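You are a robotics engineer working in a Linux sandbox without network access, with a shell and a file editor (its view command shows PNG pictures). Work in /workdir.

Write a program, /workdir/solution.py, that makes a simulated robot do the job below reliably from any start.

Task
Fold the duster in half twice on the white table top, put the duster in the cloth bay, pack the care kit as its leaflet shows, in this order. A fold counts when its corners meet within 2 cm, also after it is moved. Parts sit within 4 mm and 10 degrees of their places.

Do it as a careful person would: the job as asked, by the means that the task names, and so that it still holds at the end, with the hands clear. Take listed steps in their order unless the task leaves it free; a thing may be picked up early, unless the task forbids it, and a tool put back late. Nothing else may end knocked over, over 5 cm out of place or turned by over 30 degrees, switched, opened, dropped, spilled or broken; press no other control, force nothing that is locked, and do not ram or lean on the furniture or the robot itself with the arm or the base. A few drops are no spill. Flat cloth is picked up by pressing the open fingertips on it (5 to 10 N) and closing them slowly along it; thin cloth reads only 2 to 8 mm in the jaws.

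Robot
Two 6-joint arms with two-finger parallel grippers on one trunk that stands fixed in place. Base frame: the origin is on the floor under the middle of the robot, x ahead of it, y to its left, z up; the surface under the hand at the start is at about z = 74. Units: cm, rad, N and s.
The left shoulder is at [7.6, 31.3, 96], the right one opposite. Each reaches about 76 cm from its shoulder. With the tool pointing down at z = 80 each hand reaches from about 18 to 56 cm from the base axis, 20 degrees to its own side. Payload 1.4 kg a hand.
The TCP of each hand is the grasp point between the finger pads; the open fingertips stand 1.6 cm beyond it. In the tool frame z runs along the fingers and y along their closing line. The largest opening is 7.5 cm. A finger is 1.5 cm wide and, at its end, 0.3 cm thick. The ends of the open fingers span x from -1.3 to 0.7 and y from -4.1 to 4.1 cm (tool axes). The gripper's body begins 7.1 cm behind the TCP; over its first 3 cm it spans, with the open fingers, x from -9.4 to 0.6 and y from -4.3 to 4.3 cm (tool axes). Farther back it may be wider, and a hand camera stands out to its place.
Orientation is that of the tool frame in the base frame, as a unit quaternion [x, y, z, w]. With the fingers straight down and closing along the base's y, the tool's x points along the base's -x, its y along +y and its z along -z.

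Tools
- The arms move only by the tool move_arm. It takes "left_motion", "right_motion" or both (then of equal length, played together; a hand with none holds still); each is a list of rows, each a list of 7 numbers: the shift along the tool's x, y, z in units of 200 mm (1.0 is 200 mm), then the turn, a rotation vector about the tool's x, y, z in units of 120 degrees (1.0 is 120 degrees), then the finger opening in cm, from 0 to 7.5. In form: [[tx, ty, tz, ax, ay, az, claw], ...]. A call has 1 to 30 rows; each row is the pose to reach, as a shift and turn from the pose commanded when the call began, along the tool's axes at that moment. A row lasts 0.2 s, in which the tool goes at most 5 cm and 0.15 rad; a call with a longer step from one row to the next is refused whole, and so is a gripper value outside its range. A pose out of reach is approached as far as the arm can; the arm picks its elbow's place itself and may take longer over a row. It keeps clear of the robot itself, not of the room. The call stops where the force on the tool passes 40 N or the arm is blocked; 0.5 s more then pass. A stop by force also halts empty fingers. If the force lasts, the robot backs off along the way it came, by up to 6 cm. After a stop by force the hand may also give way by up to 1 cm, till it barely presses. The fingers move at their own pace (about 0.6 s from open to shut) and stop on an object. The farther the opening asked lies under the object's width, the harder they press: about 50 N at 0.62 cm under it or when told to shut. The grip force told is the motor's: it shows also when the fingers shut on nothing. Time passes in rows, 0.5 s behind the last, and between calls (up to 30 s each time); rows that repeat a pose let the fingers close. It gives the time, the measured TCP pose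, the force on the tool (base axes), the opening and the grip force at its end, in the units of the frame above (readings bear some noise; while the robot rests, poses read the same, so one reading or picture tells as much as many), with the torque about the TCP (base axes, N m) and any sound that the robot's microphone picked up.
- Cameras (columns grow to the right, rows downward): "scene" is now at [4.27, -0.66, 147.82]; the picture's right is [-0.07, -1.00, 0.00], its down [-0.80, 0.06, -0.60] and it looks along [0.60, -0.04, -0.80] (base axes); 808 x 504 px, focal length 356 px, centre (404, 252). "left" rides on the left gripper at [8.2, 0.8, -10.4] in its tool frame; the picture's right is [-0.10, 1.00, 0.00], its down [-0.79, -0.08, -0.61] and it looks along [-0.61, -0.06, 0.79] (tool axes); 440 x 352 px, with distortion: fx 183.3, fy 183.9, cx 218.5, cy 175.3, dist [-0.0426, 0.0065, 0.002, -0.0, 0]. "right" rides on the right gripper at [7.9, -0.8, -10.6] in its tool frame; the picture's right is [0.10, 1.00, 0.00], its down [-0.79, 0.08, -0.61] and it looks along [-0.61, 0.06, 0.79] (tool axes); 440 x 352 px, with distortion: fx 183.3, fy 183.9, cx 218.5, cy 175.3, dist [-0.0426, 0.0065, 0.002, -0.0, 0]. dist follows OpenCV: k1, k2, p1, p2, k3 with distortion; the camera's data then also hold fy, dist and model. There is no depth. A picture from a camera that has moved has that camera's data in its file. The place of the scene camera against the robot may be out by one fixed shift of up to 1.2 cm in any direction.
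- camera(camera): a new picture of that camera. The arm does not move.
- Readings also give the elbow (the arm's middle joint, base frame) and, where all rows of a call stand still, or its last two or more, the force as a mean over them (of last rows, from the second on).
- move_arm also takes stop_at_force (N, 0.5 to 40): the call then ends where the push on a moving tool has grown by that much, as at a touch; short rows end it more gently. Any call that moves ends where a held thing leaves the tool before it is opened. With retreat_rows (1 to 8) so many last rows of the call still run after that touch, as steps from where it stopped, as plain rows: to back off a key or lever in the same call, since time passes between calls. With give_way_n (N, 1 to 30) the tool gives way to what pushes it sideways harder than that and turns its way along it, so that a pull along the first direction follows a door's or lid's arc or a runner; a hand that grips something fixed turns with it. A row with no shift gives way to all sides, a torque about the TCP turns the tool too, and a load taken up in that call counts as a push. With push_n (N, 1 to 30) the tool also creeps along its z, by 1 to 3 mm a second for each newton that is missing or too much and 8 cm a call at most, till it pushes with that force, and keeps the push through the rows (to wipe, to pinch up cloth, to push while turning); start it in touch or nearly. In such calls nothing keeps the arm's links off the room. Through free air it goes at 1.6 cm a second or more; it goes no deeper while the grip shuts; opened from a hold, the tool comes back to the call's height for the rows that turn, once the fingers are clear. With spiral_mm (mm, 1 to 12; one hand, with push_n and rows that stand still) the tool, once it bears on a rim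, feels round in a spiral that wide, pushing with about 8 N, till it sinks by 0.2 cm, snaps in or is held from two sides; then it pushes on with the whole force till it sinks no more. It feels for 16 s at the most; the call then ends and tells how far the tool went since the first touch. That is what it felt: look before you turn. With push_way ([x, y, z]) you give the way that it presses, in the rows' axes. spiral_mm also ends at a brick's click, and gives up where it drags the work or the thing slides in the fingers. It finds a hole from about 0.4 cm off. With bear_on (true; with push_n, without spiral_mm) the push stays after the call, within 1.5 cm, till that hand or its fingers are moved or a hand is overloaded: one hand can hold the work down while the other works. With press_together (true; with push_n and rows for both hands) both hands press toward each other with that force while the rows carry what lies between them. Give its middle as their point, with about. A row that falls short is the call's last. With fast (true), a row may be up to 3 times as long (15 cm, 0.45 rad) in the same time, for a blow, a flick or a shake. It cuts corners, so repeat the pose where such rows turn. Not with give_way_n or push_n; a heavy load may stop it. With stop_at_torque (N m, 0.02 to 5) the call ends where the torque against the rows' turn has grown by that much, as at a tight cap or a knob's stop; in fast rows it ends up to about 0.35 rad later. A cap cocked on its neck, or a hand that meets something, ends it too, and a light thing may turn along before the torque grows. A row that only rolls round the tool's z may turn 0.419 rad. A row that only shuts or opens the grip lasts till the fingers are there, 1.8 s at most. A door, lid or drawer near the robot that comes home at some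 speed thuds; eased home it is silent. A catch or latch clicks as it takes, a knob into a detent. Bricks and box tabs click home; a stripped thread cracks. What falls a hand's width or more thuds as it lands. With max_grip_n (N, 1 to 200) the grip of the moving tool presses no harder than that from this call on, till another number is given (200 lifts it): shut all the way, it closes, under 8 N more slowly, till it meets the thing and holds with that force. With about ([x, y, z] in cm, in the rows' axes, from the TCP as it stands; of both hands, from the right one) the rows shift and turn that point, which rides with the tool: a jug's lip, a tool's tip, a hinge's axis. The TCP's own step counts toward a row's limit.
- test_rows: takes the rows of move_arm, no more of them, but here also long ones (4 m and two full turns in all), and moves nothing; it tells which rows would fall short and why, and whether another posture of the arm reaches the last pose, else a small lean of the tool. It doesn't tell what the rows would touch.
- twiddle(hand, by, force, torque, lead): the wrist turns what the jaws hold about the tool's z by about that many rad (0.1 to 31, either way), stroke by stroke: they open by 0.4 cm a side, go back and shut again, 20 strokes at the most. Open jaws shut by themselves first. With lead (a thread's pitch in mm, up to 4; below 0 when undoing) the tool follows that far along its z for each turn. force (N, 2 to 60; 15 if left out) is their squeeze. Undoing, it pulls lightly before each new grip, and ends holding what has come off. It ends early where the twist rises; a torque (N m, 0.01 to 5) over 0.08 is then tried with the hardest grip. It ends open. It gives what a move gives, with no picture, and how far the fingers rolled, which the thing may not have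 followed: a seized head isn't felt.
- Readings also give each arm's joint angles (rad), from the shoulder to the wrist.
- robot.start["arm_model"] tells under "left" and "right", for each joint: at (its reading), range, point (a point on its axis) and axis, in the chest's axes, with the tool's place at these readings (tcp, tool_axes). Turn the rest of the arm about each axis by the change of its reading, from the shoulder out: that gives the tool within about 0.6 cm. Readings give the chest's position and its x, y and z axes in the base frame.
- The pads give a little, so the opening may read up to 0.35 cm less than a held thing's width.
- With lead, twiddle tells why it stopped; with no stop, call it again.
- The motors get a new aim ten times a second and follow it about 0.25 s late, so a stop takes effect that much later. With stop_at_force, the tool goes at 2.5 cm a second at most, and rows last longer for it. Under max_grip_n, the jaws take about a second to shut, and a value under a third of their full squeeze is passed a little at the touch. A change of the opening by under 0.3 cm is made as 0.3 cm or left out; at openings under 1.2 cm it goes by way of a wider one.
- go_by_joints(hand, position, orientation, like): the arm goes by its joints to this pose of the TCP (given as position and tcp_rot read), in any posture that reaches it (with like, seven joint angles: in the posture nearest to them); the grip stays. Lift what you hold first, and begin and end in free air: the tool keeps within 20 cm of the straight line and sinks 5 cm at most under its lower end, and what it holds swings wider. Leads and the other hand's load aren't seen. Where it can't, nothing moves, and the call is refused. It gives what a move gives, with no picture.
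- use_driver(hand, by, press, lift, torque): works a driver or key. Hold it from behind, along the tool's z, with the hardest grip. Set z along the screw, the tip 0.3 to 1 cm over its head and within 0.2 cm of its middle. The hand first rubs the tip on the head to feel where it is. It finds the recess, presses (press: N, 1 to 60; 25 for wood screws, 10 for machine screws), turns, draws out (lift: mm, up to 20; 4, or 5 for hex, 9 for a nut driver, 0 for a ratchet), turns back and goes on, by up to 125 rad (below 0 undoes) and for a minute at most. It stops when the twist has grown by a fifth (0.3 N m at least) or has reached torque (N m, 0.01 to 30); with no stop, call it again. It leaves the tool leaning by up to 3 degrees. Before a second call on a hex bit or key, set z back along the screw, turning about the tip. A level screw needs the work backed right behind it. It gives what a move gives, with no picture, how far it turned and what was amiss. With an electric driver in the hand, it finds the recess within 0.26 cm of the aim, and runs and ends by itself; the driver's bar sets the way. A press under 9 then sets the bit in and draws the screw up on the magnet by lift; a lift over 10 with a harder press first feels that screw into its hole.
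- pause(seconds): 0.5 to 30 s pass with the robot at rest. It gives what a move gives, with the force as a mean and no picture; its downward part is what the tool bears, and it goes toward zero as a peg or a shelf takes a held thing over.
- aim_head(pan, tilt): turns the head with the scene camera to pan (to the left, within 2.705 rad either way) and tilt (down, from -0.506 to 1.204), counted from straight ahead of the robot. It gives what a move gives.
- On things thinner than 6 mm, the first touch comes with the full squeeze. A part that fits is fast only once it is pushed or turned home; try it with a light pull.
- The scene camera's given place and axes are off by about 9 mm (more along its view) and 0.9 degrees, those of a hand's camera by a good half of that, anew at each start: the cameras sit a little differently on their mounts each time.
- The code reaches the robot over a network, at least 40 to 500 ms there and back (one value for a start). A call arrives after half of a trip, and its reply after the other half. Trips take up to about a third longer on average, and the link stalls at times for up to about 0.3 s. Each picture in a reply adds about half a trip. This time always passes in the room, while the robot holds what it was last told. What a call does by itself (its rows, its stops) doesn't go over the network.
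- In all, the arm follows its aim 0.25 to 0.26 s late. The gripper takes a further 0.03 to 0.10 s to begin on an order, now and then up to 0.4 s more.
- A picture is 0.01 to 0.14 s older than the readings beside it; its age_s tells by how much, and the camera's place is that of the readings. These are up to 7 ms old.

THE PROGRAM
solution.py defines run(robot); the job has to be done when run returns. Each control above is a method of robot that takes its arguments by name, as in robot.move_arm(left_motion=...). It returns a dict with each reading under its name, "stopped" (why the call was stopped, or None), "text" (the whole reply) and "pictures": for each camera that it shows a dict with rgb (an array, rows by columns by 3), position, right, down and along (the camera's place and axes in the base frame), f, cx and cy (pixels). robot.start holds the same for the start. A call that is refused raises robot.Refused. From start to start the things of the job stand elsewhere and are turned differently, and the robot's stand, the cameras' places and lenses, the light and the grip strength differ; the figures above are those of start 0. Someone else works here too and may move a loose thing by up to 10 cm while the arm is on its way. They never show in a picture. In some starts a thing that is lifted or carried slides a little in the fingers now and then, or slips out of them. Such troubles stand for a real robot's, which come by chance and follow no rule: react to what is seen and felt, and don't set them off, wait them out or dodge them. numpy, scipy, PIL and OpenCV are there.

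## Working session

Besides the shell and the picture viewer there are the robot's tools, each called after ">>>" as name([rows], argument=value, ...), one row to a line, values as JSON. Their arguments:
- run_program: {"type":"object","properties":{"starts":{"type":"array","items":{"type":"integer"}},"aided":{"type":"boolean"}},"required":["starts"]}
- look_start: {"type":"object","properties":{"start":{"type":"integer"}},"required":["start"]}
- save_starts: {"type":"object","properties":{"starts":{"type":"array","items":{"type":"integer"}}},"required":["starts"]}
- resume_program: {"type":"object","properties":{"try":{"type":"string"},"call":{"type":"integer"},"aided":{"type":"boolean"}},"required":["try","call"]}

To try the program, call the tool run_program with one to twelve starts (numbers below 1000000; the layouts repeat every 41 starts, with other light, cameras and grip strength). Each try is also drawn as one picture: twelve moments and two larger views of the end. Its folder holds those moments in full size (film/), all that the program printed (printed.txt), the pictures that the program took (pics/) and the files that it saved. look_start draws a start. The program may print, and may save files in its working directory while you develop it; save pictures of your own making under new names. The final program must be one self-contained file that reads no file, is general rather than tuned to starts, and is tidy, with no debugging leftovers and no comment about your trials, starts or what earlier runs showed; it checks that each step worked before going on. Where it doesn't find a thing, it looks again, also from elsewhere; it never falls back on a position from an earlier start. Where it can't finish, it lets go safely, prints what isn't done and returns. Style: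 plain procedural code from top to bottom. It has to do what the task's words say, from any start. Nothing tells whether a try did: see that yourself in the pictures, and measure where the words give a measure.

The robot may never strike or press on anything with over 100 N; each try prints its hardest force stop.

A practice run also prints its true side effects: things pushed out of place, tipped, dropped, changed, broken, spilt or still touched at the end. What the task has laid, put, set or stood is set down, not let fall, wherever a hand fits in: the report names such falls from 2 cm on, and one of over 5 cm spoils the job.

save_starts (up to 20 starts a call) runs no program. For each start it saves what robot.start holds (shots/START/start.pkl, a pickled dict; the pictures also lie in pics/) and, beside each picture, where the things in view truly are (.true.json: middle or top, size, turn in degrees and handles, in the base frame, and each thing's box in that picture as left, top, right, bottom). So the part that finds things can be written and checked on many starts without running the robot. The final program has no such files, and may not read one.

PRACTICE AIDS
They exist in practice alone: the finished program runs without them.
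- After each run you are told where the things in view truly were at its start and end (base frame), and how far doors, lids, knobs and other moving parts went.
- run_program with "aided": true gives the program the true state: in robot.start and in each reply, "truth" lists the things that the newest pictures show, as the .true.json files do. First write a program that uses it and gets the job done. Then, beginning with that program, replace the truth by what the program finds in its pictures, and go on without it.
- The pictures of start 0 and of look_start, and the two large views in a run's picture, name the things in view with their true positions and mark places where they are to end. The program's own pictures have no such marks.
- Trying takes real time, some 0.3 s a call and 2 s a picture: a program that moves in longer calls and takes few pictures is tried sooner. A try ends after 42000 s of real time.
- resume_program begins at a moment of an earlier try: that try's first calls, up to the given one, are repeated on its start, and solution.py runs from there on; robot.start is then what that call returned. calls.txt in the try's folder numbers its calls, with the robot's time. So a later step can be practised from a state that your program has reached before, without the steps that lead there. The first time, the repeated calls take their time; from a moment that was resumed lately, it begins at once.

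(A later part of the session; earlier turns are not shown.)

```bash
cd /workdir/dev; cat e_cloth.py | sed -n 1,520p
```

```text
# ---------------------------------------------------------------- seeing the duster

CLOTH = 28.8
CLOTH_Z = TABLE_Z + 0.15
SPACING = 0.25


def cloth_mask(view, pale=False):
    """Which pixels show the orange duster. Seen at a flat angle it is pale; against the caddy's card it must not be."""
    view = leaving_out(view, [placed(PARTS[name]["edges"][0], pose) for name, pose in S["parts"].items()])
    caddy = np.vstack([placed(CADDY["edges"][0] * [1, 1, up], S["caddy"]) for up in (0, 1)])
    off_caddy = leaving_out(view, [caddy])["free"] > 0
    red, yellow, _ = np.moveaxis(cv2.GaussianBlur(view["tones"], (0, 0), 0.6), -1, 0)
    core = (red > 0.26) & (red < 0.72) & (yellow > np.where(off_caddy, 0.3 if pale else 0.52, 0.6))
    core = cv2.dilate(cv2.morphologyEx(np.uint8(core), cv2.MORPH_OPEN, np.ones((2, 2))), np.ones((5, 5)))
    return core * (red + yellow > np.where(off_caddy, 0.45 if pale else 0.55, 0.9)) * view["free"]


def outline_along(contour, places):
    """The places along a contour in a grid of them, anticlockwise in even steps."""
    points = places[contour[:, 0, 1], contour[:, 0, 0], :2]
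    points = points if cv2.contourArea(np.float32(points), oriented=True) > 0 else points[::-1]
    points = sum(np.roll(points, shift, 0) for shift in (-1, 0, 1)) / 3
    way = np.append(0, np.cumsum(np.linalg.norm(np.diff(points, axis=0), axis=1)))
    return np.stack([np.interp(np.arange(0, way[-1], SPACING), way, column) for column in points.T], 1)


def cloth_outline(view):
    """The duster's outline on the table, or None."""
    x, y = (middle + np.arange(-half, half, 0.125) for middle, half in zip(S["table"], TABLE_HALF + 2))
    places = np.stack(np.broadcast_arrays(x, y[:, None], CLOTH_Z), -1)
    covered = sample(np.float32(cloth_mask(view)), project(view, places), 0)
    contours = cv2.findContours(np.uint8(cv2.GaussianBlur(covered, (0, 0), 1.0) > 0.45), cv2.RETR_EXTERNAL,
                                cv2.CHAIN_APPROX_NONE)[0]
    largest = max(contours, key=cv2.contourArea, default=None)
    return None if largest is None or cv2.contourArea(largest) < 12 * 64 else outline_along(largest, places)


def area_of(outline):
    return cv2.contourArea(np.float32(outline))


def see_cloth(tag=""):
    """The duster's outline from the head; if it does not show there, from the hands that are free."""
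    view = look("scene")
    outline = cloth_outline(view)
    top(tag, view, outline)  # DEV
    for hand in SIDE:
        if outline is None and not any(map(has_cloth, SIDE)):
            views = overviews(at(S["zone"] + [8, 20 * SIDE[hand]], TABLE_Z), hand)
            outlines = [cloth_outline(view) for view in views]
            outline = max((one for one in outlines if one is not None), key=area_of, default=None)
    if outline is None:
        raise Failed("the duster is not to be found")
    return outline


def line_of(points):
    """The line through these points: a point on it, its direction, and their mean distance from it."""
    _, sizes, axes = np.linalg.svd(points - points.mean(0), full_matrices=False)
    return points.mean(0), axes[0] * np.sign(axes[0] @ (points[-1] - points[0])), sizes[1] / math.sqrt(len(points))


def leg_of(outline, corner, way, first, last):
    """The outline between two distances from a corner, anticlockwise (way 1) or clockwise."""
    return outline[(corner["index"] + int(way) * np.arange(round(first / SPACING), round(last / SPACING))) % len(outline)]


def corner_at(outline, index, first, last):
    """The corner at this point of the outline, judged by its legs between two distances from there: its tip, the way
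    into the cloth, and a flaw below 1 if it is square. Legs that begin farther off pass over a dog-ear."""
    corner = {"index": index, "tip": outline[index], "legs": last}
    (a, along_a, rough_a), (b, along_b, rough_b) = (line_of(leg_of(outline, corner, way, first, last)) for way in (1, -1))
    angle = wrap(angle_of(along_b) - angle_of(along_a))
    corner["inward"] = heading(angle_of(along_a) + angle % (2 * math.pi) / 2)
    if not 0.6 < angle < 2.5:
        return dict(corner, flaw=9.0)
    crossing = a + along_a * np.linalg.solve(np.column_stack([along_a, -along_b]), b - a)[0]
    blunt = max(0.0, norm(crossing - corner["tip"]) - first + 0.55)
    flaw = norm([(angle - math.pi / 2) / 0.5, max(rough_a, rough_b) / 0.25, blunt / 0.9, 0.6 * (first > 1)])
    tip = corner["tip"] + (crossing - corner["tip"]) * (flaw < 1) * (1.0 if first > 1 else 0.5)
    return dict(corner, tip=tip, flaw=flaw, ear=math.sqrt(2) * np.linalg.norm(outline - tip, axis=1).min())


def sharp_points(outline, steps, least):
    """The indices at which an outline, taken over so many steps either way, bends outwards by at least this angle."""
    ahead, behind = np.roll(outline, -steps, 0) - outline, outline - np.roll(outline, steps, 0)
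    bend = np.arctan2(behind[:, 0] * ahead[:, 1] - behind[:, 1] * ahead[:, 0], (ahead * behind).sum(1))
    sharpest = np.max([np.roll(bend, shift) for shift in range(1 - steps, steps)], 0)
    return np.nonzero((bend == sharpest) & (bend > least))[0]


def corners_of(outline):
    """The corners at all points where the outline sticks out."""
    legs = [(0.75, 4.75), (2.75, 7.0)] + [(5.5, 11.0)] * (openness(outline) > 0.76)
    return [min((corner_at(outline, i, *leg) for leg in legs), key=lambda corner: corner["flaw"])
            for i in sharp_points(outline, 8, 0.6)]


def corner_in(view, corner, reach, z=CLOTH_Z):
    """Fits a right angle to the duster in a close picture, within reach of this corner. Gives it, or None."""
    legs = corner.get("legs", 4.75)
    steps = np.arange(-reach - legs - 1.5, reach + legs + 1.5, 0.1)
    pixels = project(view, np.stack(np.broadcast_arrays(corner["tip"][0] + steps, corner["tip"][1] + steps[:, None], z), -1))
    free = sample(view["free"], pixels, 0)
    inside = cv2.GaussianBlur((2 * sample(np.float32(cloth_mask(view, True)), pixels, 0) - 1) * free, (0, 0), 2.0)
    shifts, best = grid((-reach, -reach), (reach, reach), 0.1), (0.55, None)
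    lengths, depths = np.repeat(np.linspace(0.18, 0.95, 13) * legs, 6), np.tile(np.linspace(-0.75, 0.75, 6), 13)
    for turn in np.linspace(-8, 8, 13) / legs ** 2:
        a, b = (heading(angle_of(corner["inward"]) + turn + side * math.pi / 4) for side in (1, -1))
        probes = np.vstack([np.outer(lengths, a) + np.outer(depths, b), np.outer(lengths, b) + np.outer(depths, a)])
        scores = (sample(inside, (shifts[:, None] + probes - steps[0]) / 0.1) * np.tile(np.sign(depths), 2)).mean(1)
        scores -= 0.02 * np.linalg.norm(shifts, axis=1) + 0.05 * abs(turn)
        if scores.max() > best[0]:
            shift = shifts[scores.argmax()]
            blunt = sample(inside, (shift + np.array([[1.1, 1.1], [1.7, 0.5], [0.5, 1.7]]) @ [a, b] - steps[0]) / 0.1).mean() < 0
            best = (scores.max(), dict(corner, tip=corner["tip"] + shift, inward=unit(a + b), blunt=blunt, fit=scores.max()))
    found = best[1] or corner  # DEV
    keep(view, view["name"] + "_corner", [at(found["tip"] + 3 * k * heading(angle_of(found["inward"]) + s * math.pi / 4), z) for k in (0, 1) for s in (1, -1)])  # DEV
    print("corner", view["name"], "%.2f" % best[0], corner["tip"], found["tip"] - corner["tip"], "%.2f" % wrap(angle_of(found["inward"]) - angle_of(corner["inward"])), near_corner(found["tip"]), "BLUNT" * int(found.get("blunt", 0)))  # DEV
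    return best[1]


def rectangle_of(outline):
    """The rectangle round an outline: its middle, its long side's heading (ahead or to the right), length and width."""
    middle, sizes, angle = cv2.minAreaRect(np.float32(outline))
    angle = wrap(math.radians(angle + 90 * (sizes[1] > sizes[0])) + math.pi / 4, math.pi) - math.pi / 4
    return np.array(middle), angle, max(sizes), min(sizes)


def openness(outline):
    return area_of(outline) / CLOTH ** 2


# ---------------------------------------------------------------- holding the duster

# A scoop has one fingertip on the table this far outside an edge, and the other on the cloth this far inside it.
OUTSIDE, DEEP = 1.2, 4.0
# The hands scoop an edge this far in from its corners, and pinch a corner this far from its tip.
INSET, OFF_TIP = 1.5, 2.7
# Held by a hem, the duster hangs this long.
HANGS = 25.8
# One layer reads less than this between the fingers when it is pinched from above, and when it is scooped.
TOP_LAYER, ONE_LAYER = 0.225, 0.26
# Laying an end down, the fingers trail by this angle and stop this far short of its place.
TRAIL, HELD = 0.65, 2.3
# The hands keep an edge taut by drawing this much apart.
TAUT = 0.6


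class LostHold(Exception):
    """The duster is not in the fingers as it should be."""


def has_cloth(hand):
    return S["grip"][hand] < 0.5 and gap(hand) > max(0.07, S["grip"][hand] + 0.03)


def tip_of(hand):
    return placed(TIP, S["pose"][hand])


def lag_of(hand, most):
    """How far the soft arm has stayed behind its aim."""
    return np.clip(S["aim"][hand][0] - S["pose"][hand][0], -most, most)


def between_hands():
    return (tip_of("left") - tip_of("right"))[:2]


def holding(hand, spot, height, R, towards=None):
    """The pose with the fingertips at this height over spot, leaning outwards as far as the reach needs."""
    tip = at(spot, S["felt table"][hand] + height)
    axis = at(left_of(heading(bearing(hand, spot)) if towards is None else towards), 0)
    for lean in np.arange(0, 1.2, 0.025):
        leant = rot(-lean * axis) @ R
        if margin(hand, tip - leant @ TIP, leant, slice(1, 4)) > 0.1:
            break
    return tip - leant @ TIP, leant


def pitch_for(span):
    """How far two hands that face each other lean apart, with their fingertips this far from each other."""
    return max(0.22, 1.12 - 0.045 * span)


def facing(end, ahead, span, stations):
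    """The ways of both hands, facing each other across a line that runs ahead to end, through stations: how far
    short of that end, how high, and how much the fingers trail."""
    along = left_of(ahead)
    return {hand: [holding(hand, end + side * span / 2 * along - short * ahead, height,
                           rot(at(along * sum(trail), 0)) @ tool(angle_of(-side * along), pitch_for(span)), ahead)
                   for short, height, *trail in stations] for hand, side in SIDE.items()}


def abreast(stations, span):
    """The same over the zone, through stations (how far from its near end, how high)."""
    return facing(S["zone"], heading(0), span, [(-x, height) for x, height in stations])


def in_caddy_frame(spots):
    return (spots - S["caddy"][0][:2]) @ S["caddy"][1][:2, :2]


def level_at(spot):
    """How high over the table the duster rests at this spot."""
    x, y = in_caddy_frame(spot)
    if abs(x) > CADDY_HALF[0] or abs(y) > CADDY_HALF[1]:
        return 0.0
    return FLOOR_Z if x > BAY_X - BAY_HALF else FOAM_Z


def cloth_obstacles():
    """What a hand has to keep off when it reaches for the duster, which may lie on the caddy or in its bay."""
    things = obstacles(("duster", "caddy", "bay"))
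    pieces = [(-11, 0, 6.35, 11, FOAM_Z - 0.6)] + [(BAY_X + 10.8 * x, 10.8 * y, 0.5 + 10.5 * abs(y), 0.5 + 10.5 * abs(x), RIM_Z)
                                                   for x, y in ((1, 0), (-1, 0), (0, 1), (0, -1))]
    for k, (x, y, half_x, half_y, height) in enumerate(pieces):
        things[k] = (chain(S["caddy"], (np.array([x, y, 0]), np.eye(3))), np.array([half_x, half_y, height]), False)
    return things


def pinching(hand, spot, yaws, pitch):
    """The first pose with both fingertips on spot, closing across one of yaws and clear of everything; or None."""
    things = cloth_obstacles()
    for yaw in yaws:
        for lean in sorted(pitch + np.arange(-0.7, 0.6, 0.1), key=lambda lean: abs(lean - pitch - 0.01)):
            R = tool(yaw, lean)
            pose = (at(spot, TABLE_Z + level_at(spot) + 0.7 * abs(math.sin(lean))) - R @ TIP, R)
            if -0.55 < lean < 0.75 and min(margin(hand, *raised(pose, up)) for up in (0, 5)) > 0.08 and \
                    clearance(placed(hand_points(5.5), raised(pose, 0.3)), things) > 0.6 and has_room(hand, pose):
                return pose
    return None


def hold_at(hand, spot, yaws, pitch, opening=DEEP + OUTSIDE, corner=None, still=(0, 0)):
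    """A plan for a pinch, or None if the hand cannot get there. The hand's camera will aim it by the corner. The
    finger on the side that still points to keeps its place while they close."""
    pose = pinching(hand, spot, yaws, pitch)
    return pose and {"pose": pose, "spot": spot, "yaws": np.array(yaws), "pitch": pitch, "opening": opening,
                     "corner": corner, "still": np.array(still)}


def corner_hold(hand, corner, way, pitch, inset, depth, outside=OUTSIDE):
    """The plan for pinching the edge that leaves a corner anticlockwise (way 1) or clockwise: inset along that edge,
    with one fingertip at this depth inside it and the other one outside."""
    along, inward = (heading(angle_of(corner["inward"]) + side * way * math.pi / 4) for side in (-1, 1))
    return hold_at(hand, corner["tip"] + along * inset + inward * (depth - outside) / 2,
                   angle_of(along) + np.array([0, 0.25, -0.25]), pitch, depth + outside, corner, inward * (outside > 0))


def fit_together(holds):
    """Whether both hands can take their holds, and the poses a little higher, without meeting each other."""
    if not all(holds.values()):
        return False
    poses = {hand: holds[hand]["pose"] for hand in SIDE}
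    clouds = [placed(hand_points(5.5), pose) for pose in poses.values()]
    nearer = 0.5 * unit(poses["right"][0] - poses["left"][0]) - [0, 1.2, 0]
    places = {hand: [poses[hand][0] + nearer * side * inward + UP * up
                     for inward, up in ((-6, 14), (1, 14), (1, 9), (1, 5), (1, 0.5))] for hand, side in SIDE.items()}
    ways = {hand: [(p, reachable_pose(hand, p, wrist_angles(hand, *poses[hand]))) for p in places[hand]] for hand in SIDE}
    return cKDTree(clouds[0]).query(clouds[1])[0].min() > 2.5 and accepted(ways)


def approach(goals):
    """Takes the empty hands over everything to these poses; one after the other if they meet on the way."""
    if all(norm(goal[0] - S["aim"][hand][0]) < 16 for hand, goal in goals.items()) and \
            travel({hand: [raised(goal, 1.0), goal, goal] for hand, goal in goals.items()}):
        return
    ways = {hand: way_over(hand, goal) for hand, goal in goals.items()}
    if not travel({hand: way[:1] * (max(map(len, ways.values())) - len(way)) + way for hand, way in ways.items()}):
        withdraw([hand for hand in SIDE if not has_cloth(hand)])
        if not all(go_over(hand, goal) for hand, goal in sorted(goals.items(), key=lambda pair: -pair[1][0][0])):
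            raise LostHold


def press(frames, force, **options):
    """Runs the rows with the fingertips pressed on what lies under them."""
    down = np.mean([R.T @ -UP for _, R, _ in frames[0].values()], 0)
    return play(frames, push_n=force, push_way=[float(v) for v in unit(down)], **options)


def give_of(hand, pose):
    """How far a pressed arm gives: outwards, and along its fingers."""
    return 0.018 * (pose[0] - BASE[hand])[:2] + 1.3 * pose[1][:2, 2]


def bear_evenly(poses, force):
    """Presses the open fingertips down at these poses and rolls the hands till both tips bear alike."""
    shifts = {hand: -give_of(hand, pose) for hand, pose in poses.items()}
    turns = {hand: at(0.025 * left_of(heading(bearing(hand, p))), 0) for hand, (p, R) in poses.items()}
    gains, levers = {hand: 0.02 for hand in poses}, {hand: 0.0 for hand in poses}
    for rows in (7, 3, 3, 3, 3, 3):
        press([{hand: (S["aim"][hand][0] + at(shifts[hand] * share, -0.04 * (k + 1)),
                       rot(turns[hand] * share) @ S["aim"][hand][1], S["grip"][hand]) for hand in poses}
               for k, share in enumerate(np.linspace(0, 1, rows) if rows > 3 else np.ones(rows))], force)
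        bearing_well = []
        for hand, pose in poses.items():
            axis = unit(np.cross(pose[1][:, 1], UP))
            twist, load = axis @ S["last"][hand + "_wrist_torque"], S["last"][hand + "_ft_force"][2]
            lever = np.clip(100 * twist / max(load, 3.0) / (S["grip"][hand] / 2), -1, 1)
            gains[hand] *= 0.55 if lever * levers[hand] < -0.1 else 1.0
            shifts[hand], turns[hand] = 0.5 * (placed(TIP, pose) - tip_of(hand))[:2], gains[hand] * lever * axis
            levers[hand] = lever
            bearing_well.append(abs(lever) < 0.45 and load > 0.7 * force)
            print("   bear", hand, "%.2f" % lever, load, -2 * shifts[hand])  # DEV
        if all(bearing_well):
            break
    for hand, pose in poses.items():
        S["felt table"][hand] = TABLE_Z + np.clip((tip_of(hand) - placed(TIP, pose))[2] - 0.1, -0.7, 0.7)


def pinch(holds, force, lead):
    """Pinches up the cloth as planned and lifts it a little. A fingertip sticks on the table, so the soft arms can be
    told to go inwards by lead beforehand, and to lean that way."""
    poses, openings = ({hand: hold[key] for hand, hold in holds.items()} for key in ("pose", "opening"))
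    if not play(rows_through([{hand: (*raised(pose, up), openings[hand]) for hand, pose in poses.items()}
                              for up in (3.0, 1.2, 0.8)], 3.0)):
        raise LostHold
    behind = {hand: lag_of(hand, 0.8) for hand in poses}
    play([{hand: (p + behind[hand] * [1, 1, 0.5] + UP * 0.5, R, openings[hand]) for hand, (p, R) in poses.items()}] * 2)
    bear_evenly(poses, force)
    down = {hand: tip_of(hand) - placed(TIP, pose) for hand, pose in poses.items()}  # DEV
    for _ in range(3):
        openings = {hand: min(openings[hand], gap(hand)) * (gap(hand) > 0.5) for hand in poses}
        shares = [0, 0] * (lead > 0) + [*np.linspace(0, 1, round(max(openings.values()) / 0.4) + 1), 1]
        if press([{hand: (S["aim"][hand][0] + at(holds[hand]["still"] * (lead + share * opening / 2), -0.04 * (k + 1)),
                          rot(at(0.01 * lead * left_of(holds[hand]["still"]), 0)) @ S["aim"][hand][1],
                          float(opening * (1 - share))) for hand, opening in openings.items()}
                  for k, share in enumerate(shares)], force):
            break
        lead = 0.0
    S["grip"].update({hand: 0.0 for hand in poses})
    got = {hand: tip_of(hand) - placed(TIP, pose) for hand, pose in poses.items()}  # DEV
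    play(rows_through([{hand: (*raised(S["aim"][hand], 4.0), 0.0) for hand in poses}] * 2, 2.0))
    resync(*poses)
    if max(map(gap, poses)) > 0.5:
        set_grip(poses, [0.0] * 4)
    picture(list(poses)[0])  # DEV
    for hand in poses: print("   pinch", hand, placed(TIP, poses[hand])[:2], "open %.1f" % holds[hand]["opening"], "down", down[hand], "got", got[hand], "gap", gap(hand), near_corner3(tip_of(hand)))  # DEV


def aimed(hand, hold, layers, reach=2.5):
    """The same plan after a look with the hand's camera; None if the duster is no longer there, or its corner is
    not found where several layers are to be taken."""
    view, corner, spot = look(hand), hold["corner"], hold["spot"]
    z = CLOTH_Z + 0.1 * (layers - 1) + level_at(spot)
    seen = corner and corner_in(view, corner, reach, z)
    if seen is None:
        pixels = project(view, np.column_stack([grid(spot - 3.5, spot + 3.5, 0.5), np.full(225, z)]))
        covered = sample(np.float32(cloth_mask(view, True)), pixels, 0).sum()
        return hold if covered >= 0.15 * sample(view["free"], pixels, 0).sum() and layers == 1 else None
    turn = wrap(angle_of(seen["inward"]) - angle_of(corner["inward"]))
    R = rot([0, 0, turn])[:2, :2]
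    return hold_at(hand, seen["tip"] + R @ (spot - corner["tip"]), hold["yaws"] + turn, hold["pitch"], hold["opening"],
                   seen, R @ hold["still"]) or (hold if layers == 1 else None)


def hovering(hold):
    """The pose over a hold from which the hand's camera also sees its corner."""
    p, R = hold["pose"]
    to_corner = hold["corner"]["tip"] - hold["spot"] if hold["corner"] else np.zeros(2)
    return p + at(unit(to_corner) * max(0.3 * norm(to_corner), norm(to_corner) - 2.5), 5.0), R


def next_try(hold, layers, too_thick):
    """The plan after a pinch that got nothing: it reaches farther in; or that got too much: it moves along the edge."""
    if too_thick:
        return dict(hold, opening=hold["opening"] - 0.5, spot=hold["spot"] + 2 * heading(hold["yaws"][0]))
    more, steady = (0.8, 0.5) if layers == 1 else (0.1 * layers, 1.0)
    return dict(hold, opening=min(OPEN, hold["opening"] + more), spot=hold["spot"] + more / 2 * hold["still"],
                still=steady * hold["still"])


def take_up(holds, force=6, layers=1):
    """The hands go to their holds and pinch up the duster, trying again where they get nothing, or more than the top
    layer that they were meant to take. Gives the holds taken."""
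    S["grip"].update({hand: hold["opening"] for hand, hold in holds.items()})
    approach({hand: hovering(hold) for hand, hold in holds.items()})
    hands = list(holds)
    for tries in range(3 + 2 * (layers > 1)):
        holds = dict(holds, **{hand: aimed(hand, holds[hand], layers) for hand in hands})
        if not all(holds.values()):
            break
        pinch({hand: holds[hand] for hand in hands}, force, 1.6 * (layers == 2))
        too_thick = [hand for hand in hands if tries < 2 and holds[hand]["corner"] and not holds[hand]["still"].any()
                     and gap(hand) > TOP_LAYER]
        if too_thick:
            print("   too thick", too_thick)  # DEV
            travel({hand: [raised(S["aim"][hand], -1.8)] for hand in too_thick}, 1.0)
            let_go(*too_thick, wide=4.0)
        hands = [hand for hand in holds if not has_cloth(hand) or gap(hand) < 0.12 * (layers > 1)]
        if not hands:
            return holds
        holds.update({hand: next_try(holds[hand], layers, hand in too_thick) for hand in hands})
        play([{hand: (*hovering(holds[hand]), holds[hand]["opening"]) for hand in hands}] * 3)
    raise LostHold


def carry_cloth(ways, step=3.0):
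    """Takes the hands that hold the duster along their ways. After a stop they go on if they still hold it."""
    frames = rows_through(frames_along(ways, step))
    for _ in range(4):
        if play(frames) or not all(map(has_cloth, ways)):
            break
        nearest = np.argmin([sum(norm(frame[hand][0] - S["pose"][hand][0]) for hand in ways) for frame in frames])
        frames = frames[min(nearest + 2, len(frames) - 1):]
    if not all(has_cloth(hand) and norm(way[-1][0] - S["pose"][hand][0]) < 8 for hand, way in ways.items()):
        raise LostHold


def let_go(*hands, wide=3.0):
    """Opens the fingers close over the table and lifts them off the cloth."""
    play([{hand: (*raised(S["aim"][hand], 0.05 * k), wide * min(k, 5) / 5) for hand in hands} for k in range(1, 7)])
    travel({hand: [raised(S["aim"][hand], 7.0)] for hand in hands}, step=2.5)


def withdraw(hands=tuple(SIDE)):
    """Takes the hands up and apart, then out of the head's view."""
    ways = {}
    for hand in hands:
        p, R = S["aim"][hand]
        if abs(p[1]) < 40:
            away = p + [max(0.0, 28 - p[0]), 8 * SIDE[hand], 7 * (p[2] < 92)]
            ways[hand] = [(away, wrist_pose(hand, away, wrist_angles(hand, p, R)))]
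    if ways:
        travel(ways)
    park(*hands)


def trailing_way(hand):
    """A way that lifts the duster off the table and draws it across the zone, so that its farthest corner trails."""
    side, here = SIDE[hand], tip_of(hand)[:2]
    first, last = S["zone"] + [7, -16 * side], S["zone"] + [12, 18 * side]
    way = [(here, 8 + 2 * level_at(here)), (0.6 * here + 0.4 * (S["zone"] + [12, 0]), 28), (first + [2, 6 * side], 39), (first, 39),
           (0.9 * first + 0.1 * last, 34), (0.1 * first + 0.9 * last, 4), (last, 2)]
    return [holding(hand, spot, height, tool(-0.7 * side, 0.3)) for spot, height in way]


def lay_aside():
    """After a mishap: lays down in the zone what a hand still holds, and takes the hands away."""
    resync(*SIDE)
    holders = [hand for hand in SIDE if has_cloth(hand)]
    high = any(tip_of(hand)[2] > TABLE_Z + 8 for hand in holders)
    if len(holders) == 2 and high:
        travel(abreast([(2, 20), (20, 2)], max(11.0, norm(between_hands()) - 1)))
    empty = [hand for hand in SIDE if hand not in holders]
    S["grip"].update({hand: 3.0 for hand in empty})
    withdraw(empty)
    if len(holders) == 1 and high:
        travel({holders[0]: trailing_way(holders[0])})
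    if holders:
        travel({hand: [raised(S["aim"][hand], min(0.0, TABLE_Z + level_at(tip_of(hand)[:2]) + 2 - tip_of(hand)[2]))]
                for hand in holders})
        let_go(*holders)
    withdraw()


# ---------------------------------------------------------------- spreading the duster

def hanging_stations(x):
    """Stations that lift the duster from where the hands hold it till it hangs free at x."""
    here = (tip_of("left") + tip_of("right"))[0] / 2 - S["zone"][0]
    return [(0.85 * here + 0.15 * x, 13), (0.4 * here + 0.6 * x, 25), (x, HANGS + 4)]


def lay_out(span, length=None):
    """Lifts the duster by both hands and lays it down going away from the robot, so that its lower end trails.
    If it is not known how long it hangs, the hands first draw it taut."""
    first, last = (max(21.0 - S["zone"][0], -7), (1.5, 1.6)) if length else (-4.0, (3, 2.2))
    carry_cloth(abreast(hanging_stations(first), span))
    while span - norm(between_hands()) < 1.2 and span < 40 and not length:
        span += 2.5
        carry_cloth(abreast([(first, HANGS + 4)], span))
    if not length:
        span = norm(between_hands())
        length = HANGS - 6 * (span > 31)
    print("taut at", round(norm(between_hands()), 1), gap("left"), gap("right"))  # DEV
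    # The lower end first only grazes the table, so that it trails and does not tuck under.
    graze = [(first, length + 0.8)] * 4 + [(5, length - 0.9), (9, length - 3)]
    carry_cloth(abreast(graze + [(length + last[0], last[1])], span), 2.0)
    S["trailing"] = S["zone"]


def edge_hold(hand, corner, way, pitch, top_only):
    """The plan for taking an edge at its corner, or beside a dog-ear. With both fingertips on the cloth it takes only
    the top layer."""
    inset = corner["ear"] + 1 if corner.get("ear", 0) > 2.4 else INSET
    return corner_hold(hand, corner, way, pitch, *((inset + 0.6, 5.7, -0.5) if top_only else (inset, DEEP)))


def by_edge(outline, corners):
    """Hangs the duster by the corners of an edge that faces the robot. If it lay open, it is then folded in half;
    else it is laid out again."""
    top_only, pitch = openness(outline) < 0.6, pitch_for(norm(corners["left"]["tip"] - corners["right"]["tip"]) - 2 * INSET)
    holds = {hand: edge_hold(hand, corner, SIDE[hand], pitch, top_only) for hand, corner in corners.items()}
    if not fit_together(holds):
        return False
    top("edge", pts=[hold["spot"] for hold in holds.values()], outline=outline); print("EDGE", top_only)  # DEV
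    if openness(outline) > 0.72: mark("edge%d" % _N[0])  # DEV
    seen = [hold["corner"] for hold in take_up(holds).values()]
    length, span = norm(seen[0]["tip"] - seen[1]["tip"]), norm(between_hands())
    whole = openness(outline) > 0.72 and length > CLOTH - 0.6 and span > 25 and not any(corner.get("blunt", True) for corner in seen)
    print("   edge %.2f span %.2f" % (length, span), whole, gap("left"), gap("right"))  # DEV
    if not (whole and max(map(gap, SIDE)) < ONE_LAYER and first_fold(span + TAUT)):
        lay_out(span, HANGS - top_only)
        smooth_far_hem()
    return True


def smooth_far_hem():
    """Lets go of the hem by which the duster was laid out, and brushes its corners till they lie open."""
    held = (tip_of("left") + tip_of("right"))[:2] / 2
    print("HELD", tip_of("left"), tip_of("right"))  # DEV
    slip_off(heading(0), min(5.0, S["table"][0] + 9 - held[0]))
    far = end_corners(held + [HELD + 0.5, 0], heading(0), CLOTH)
    print("SMOOTH", tr())  # DEV
```

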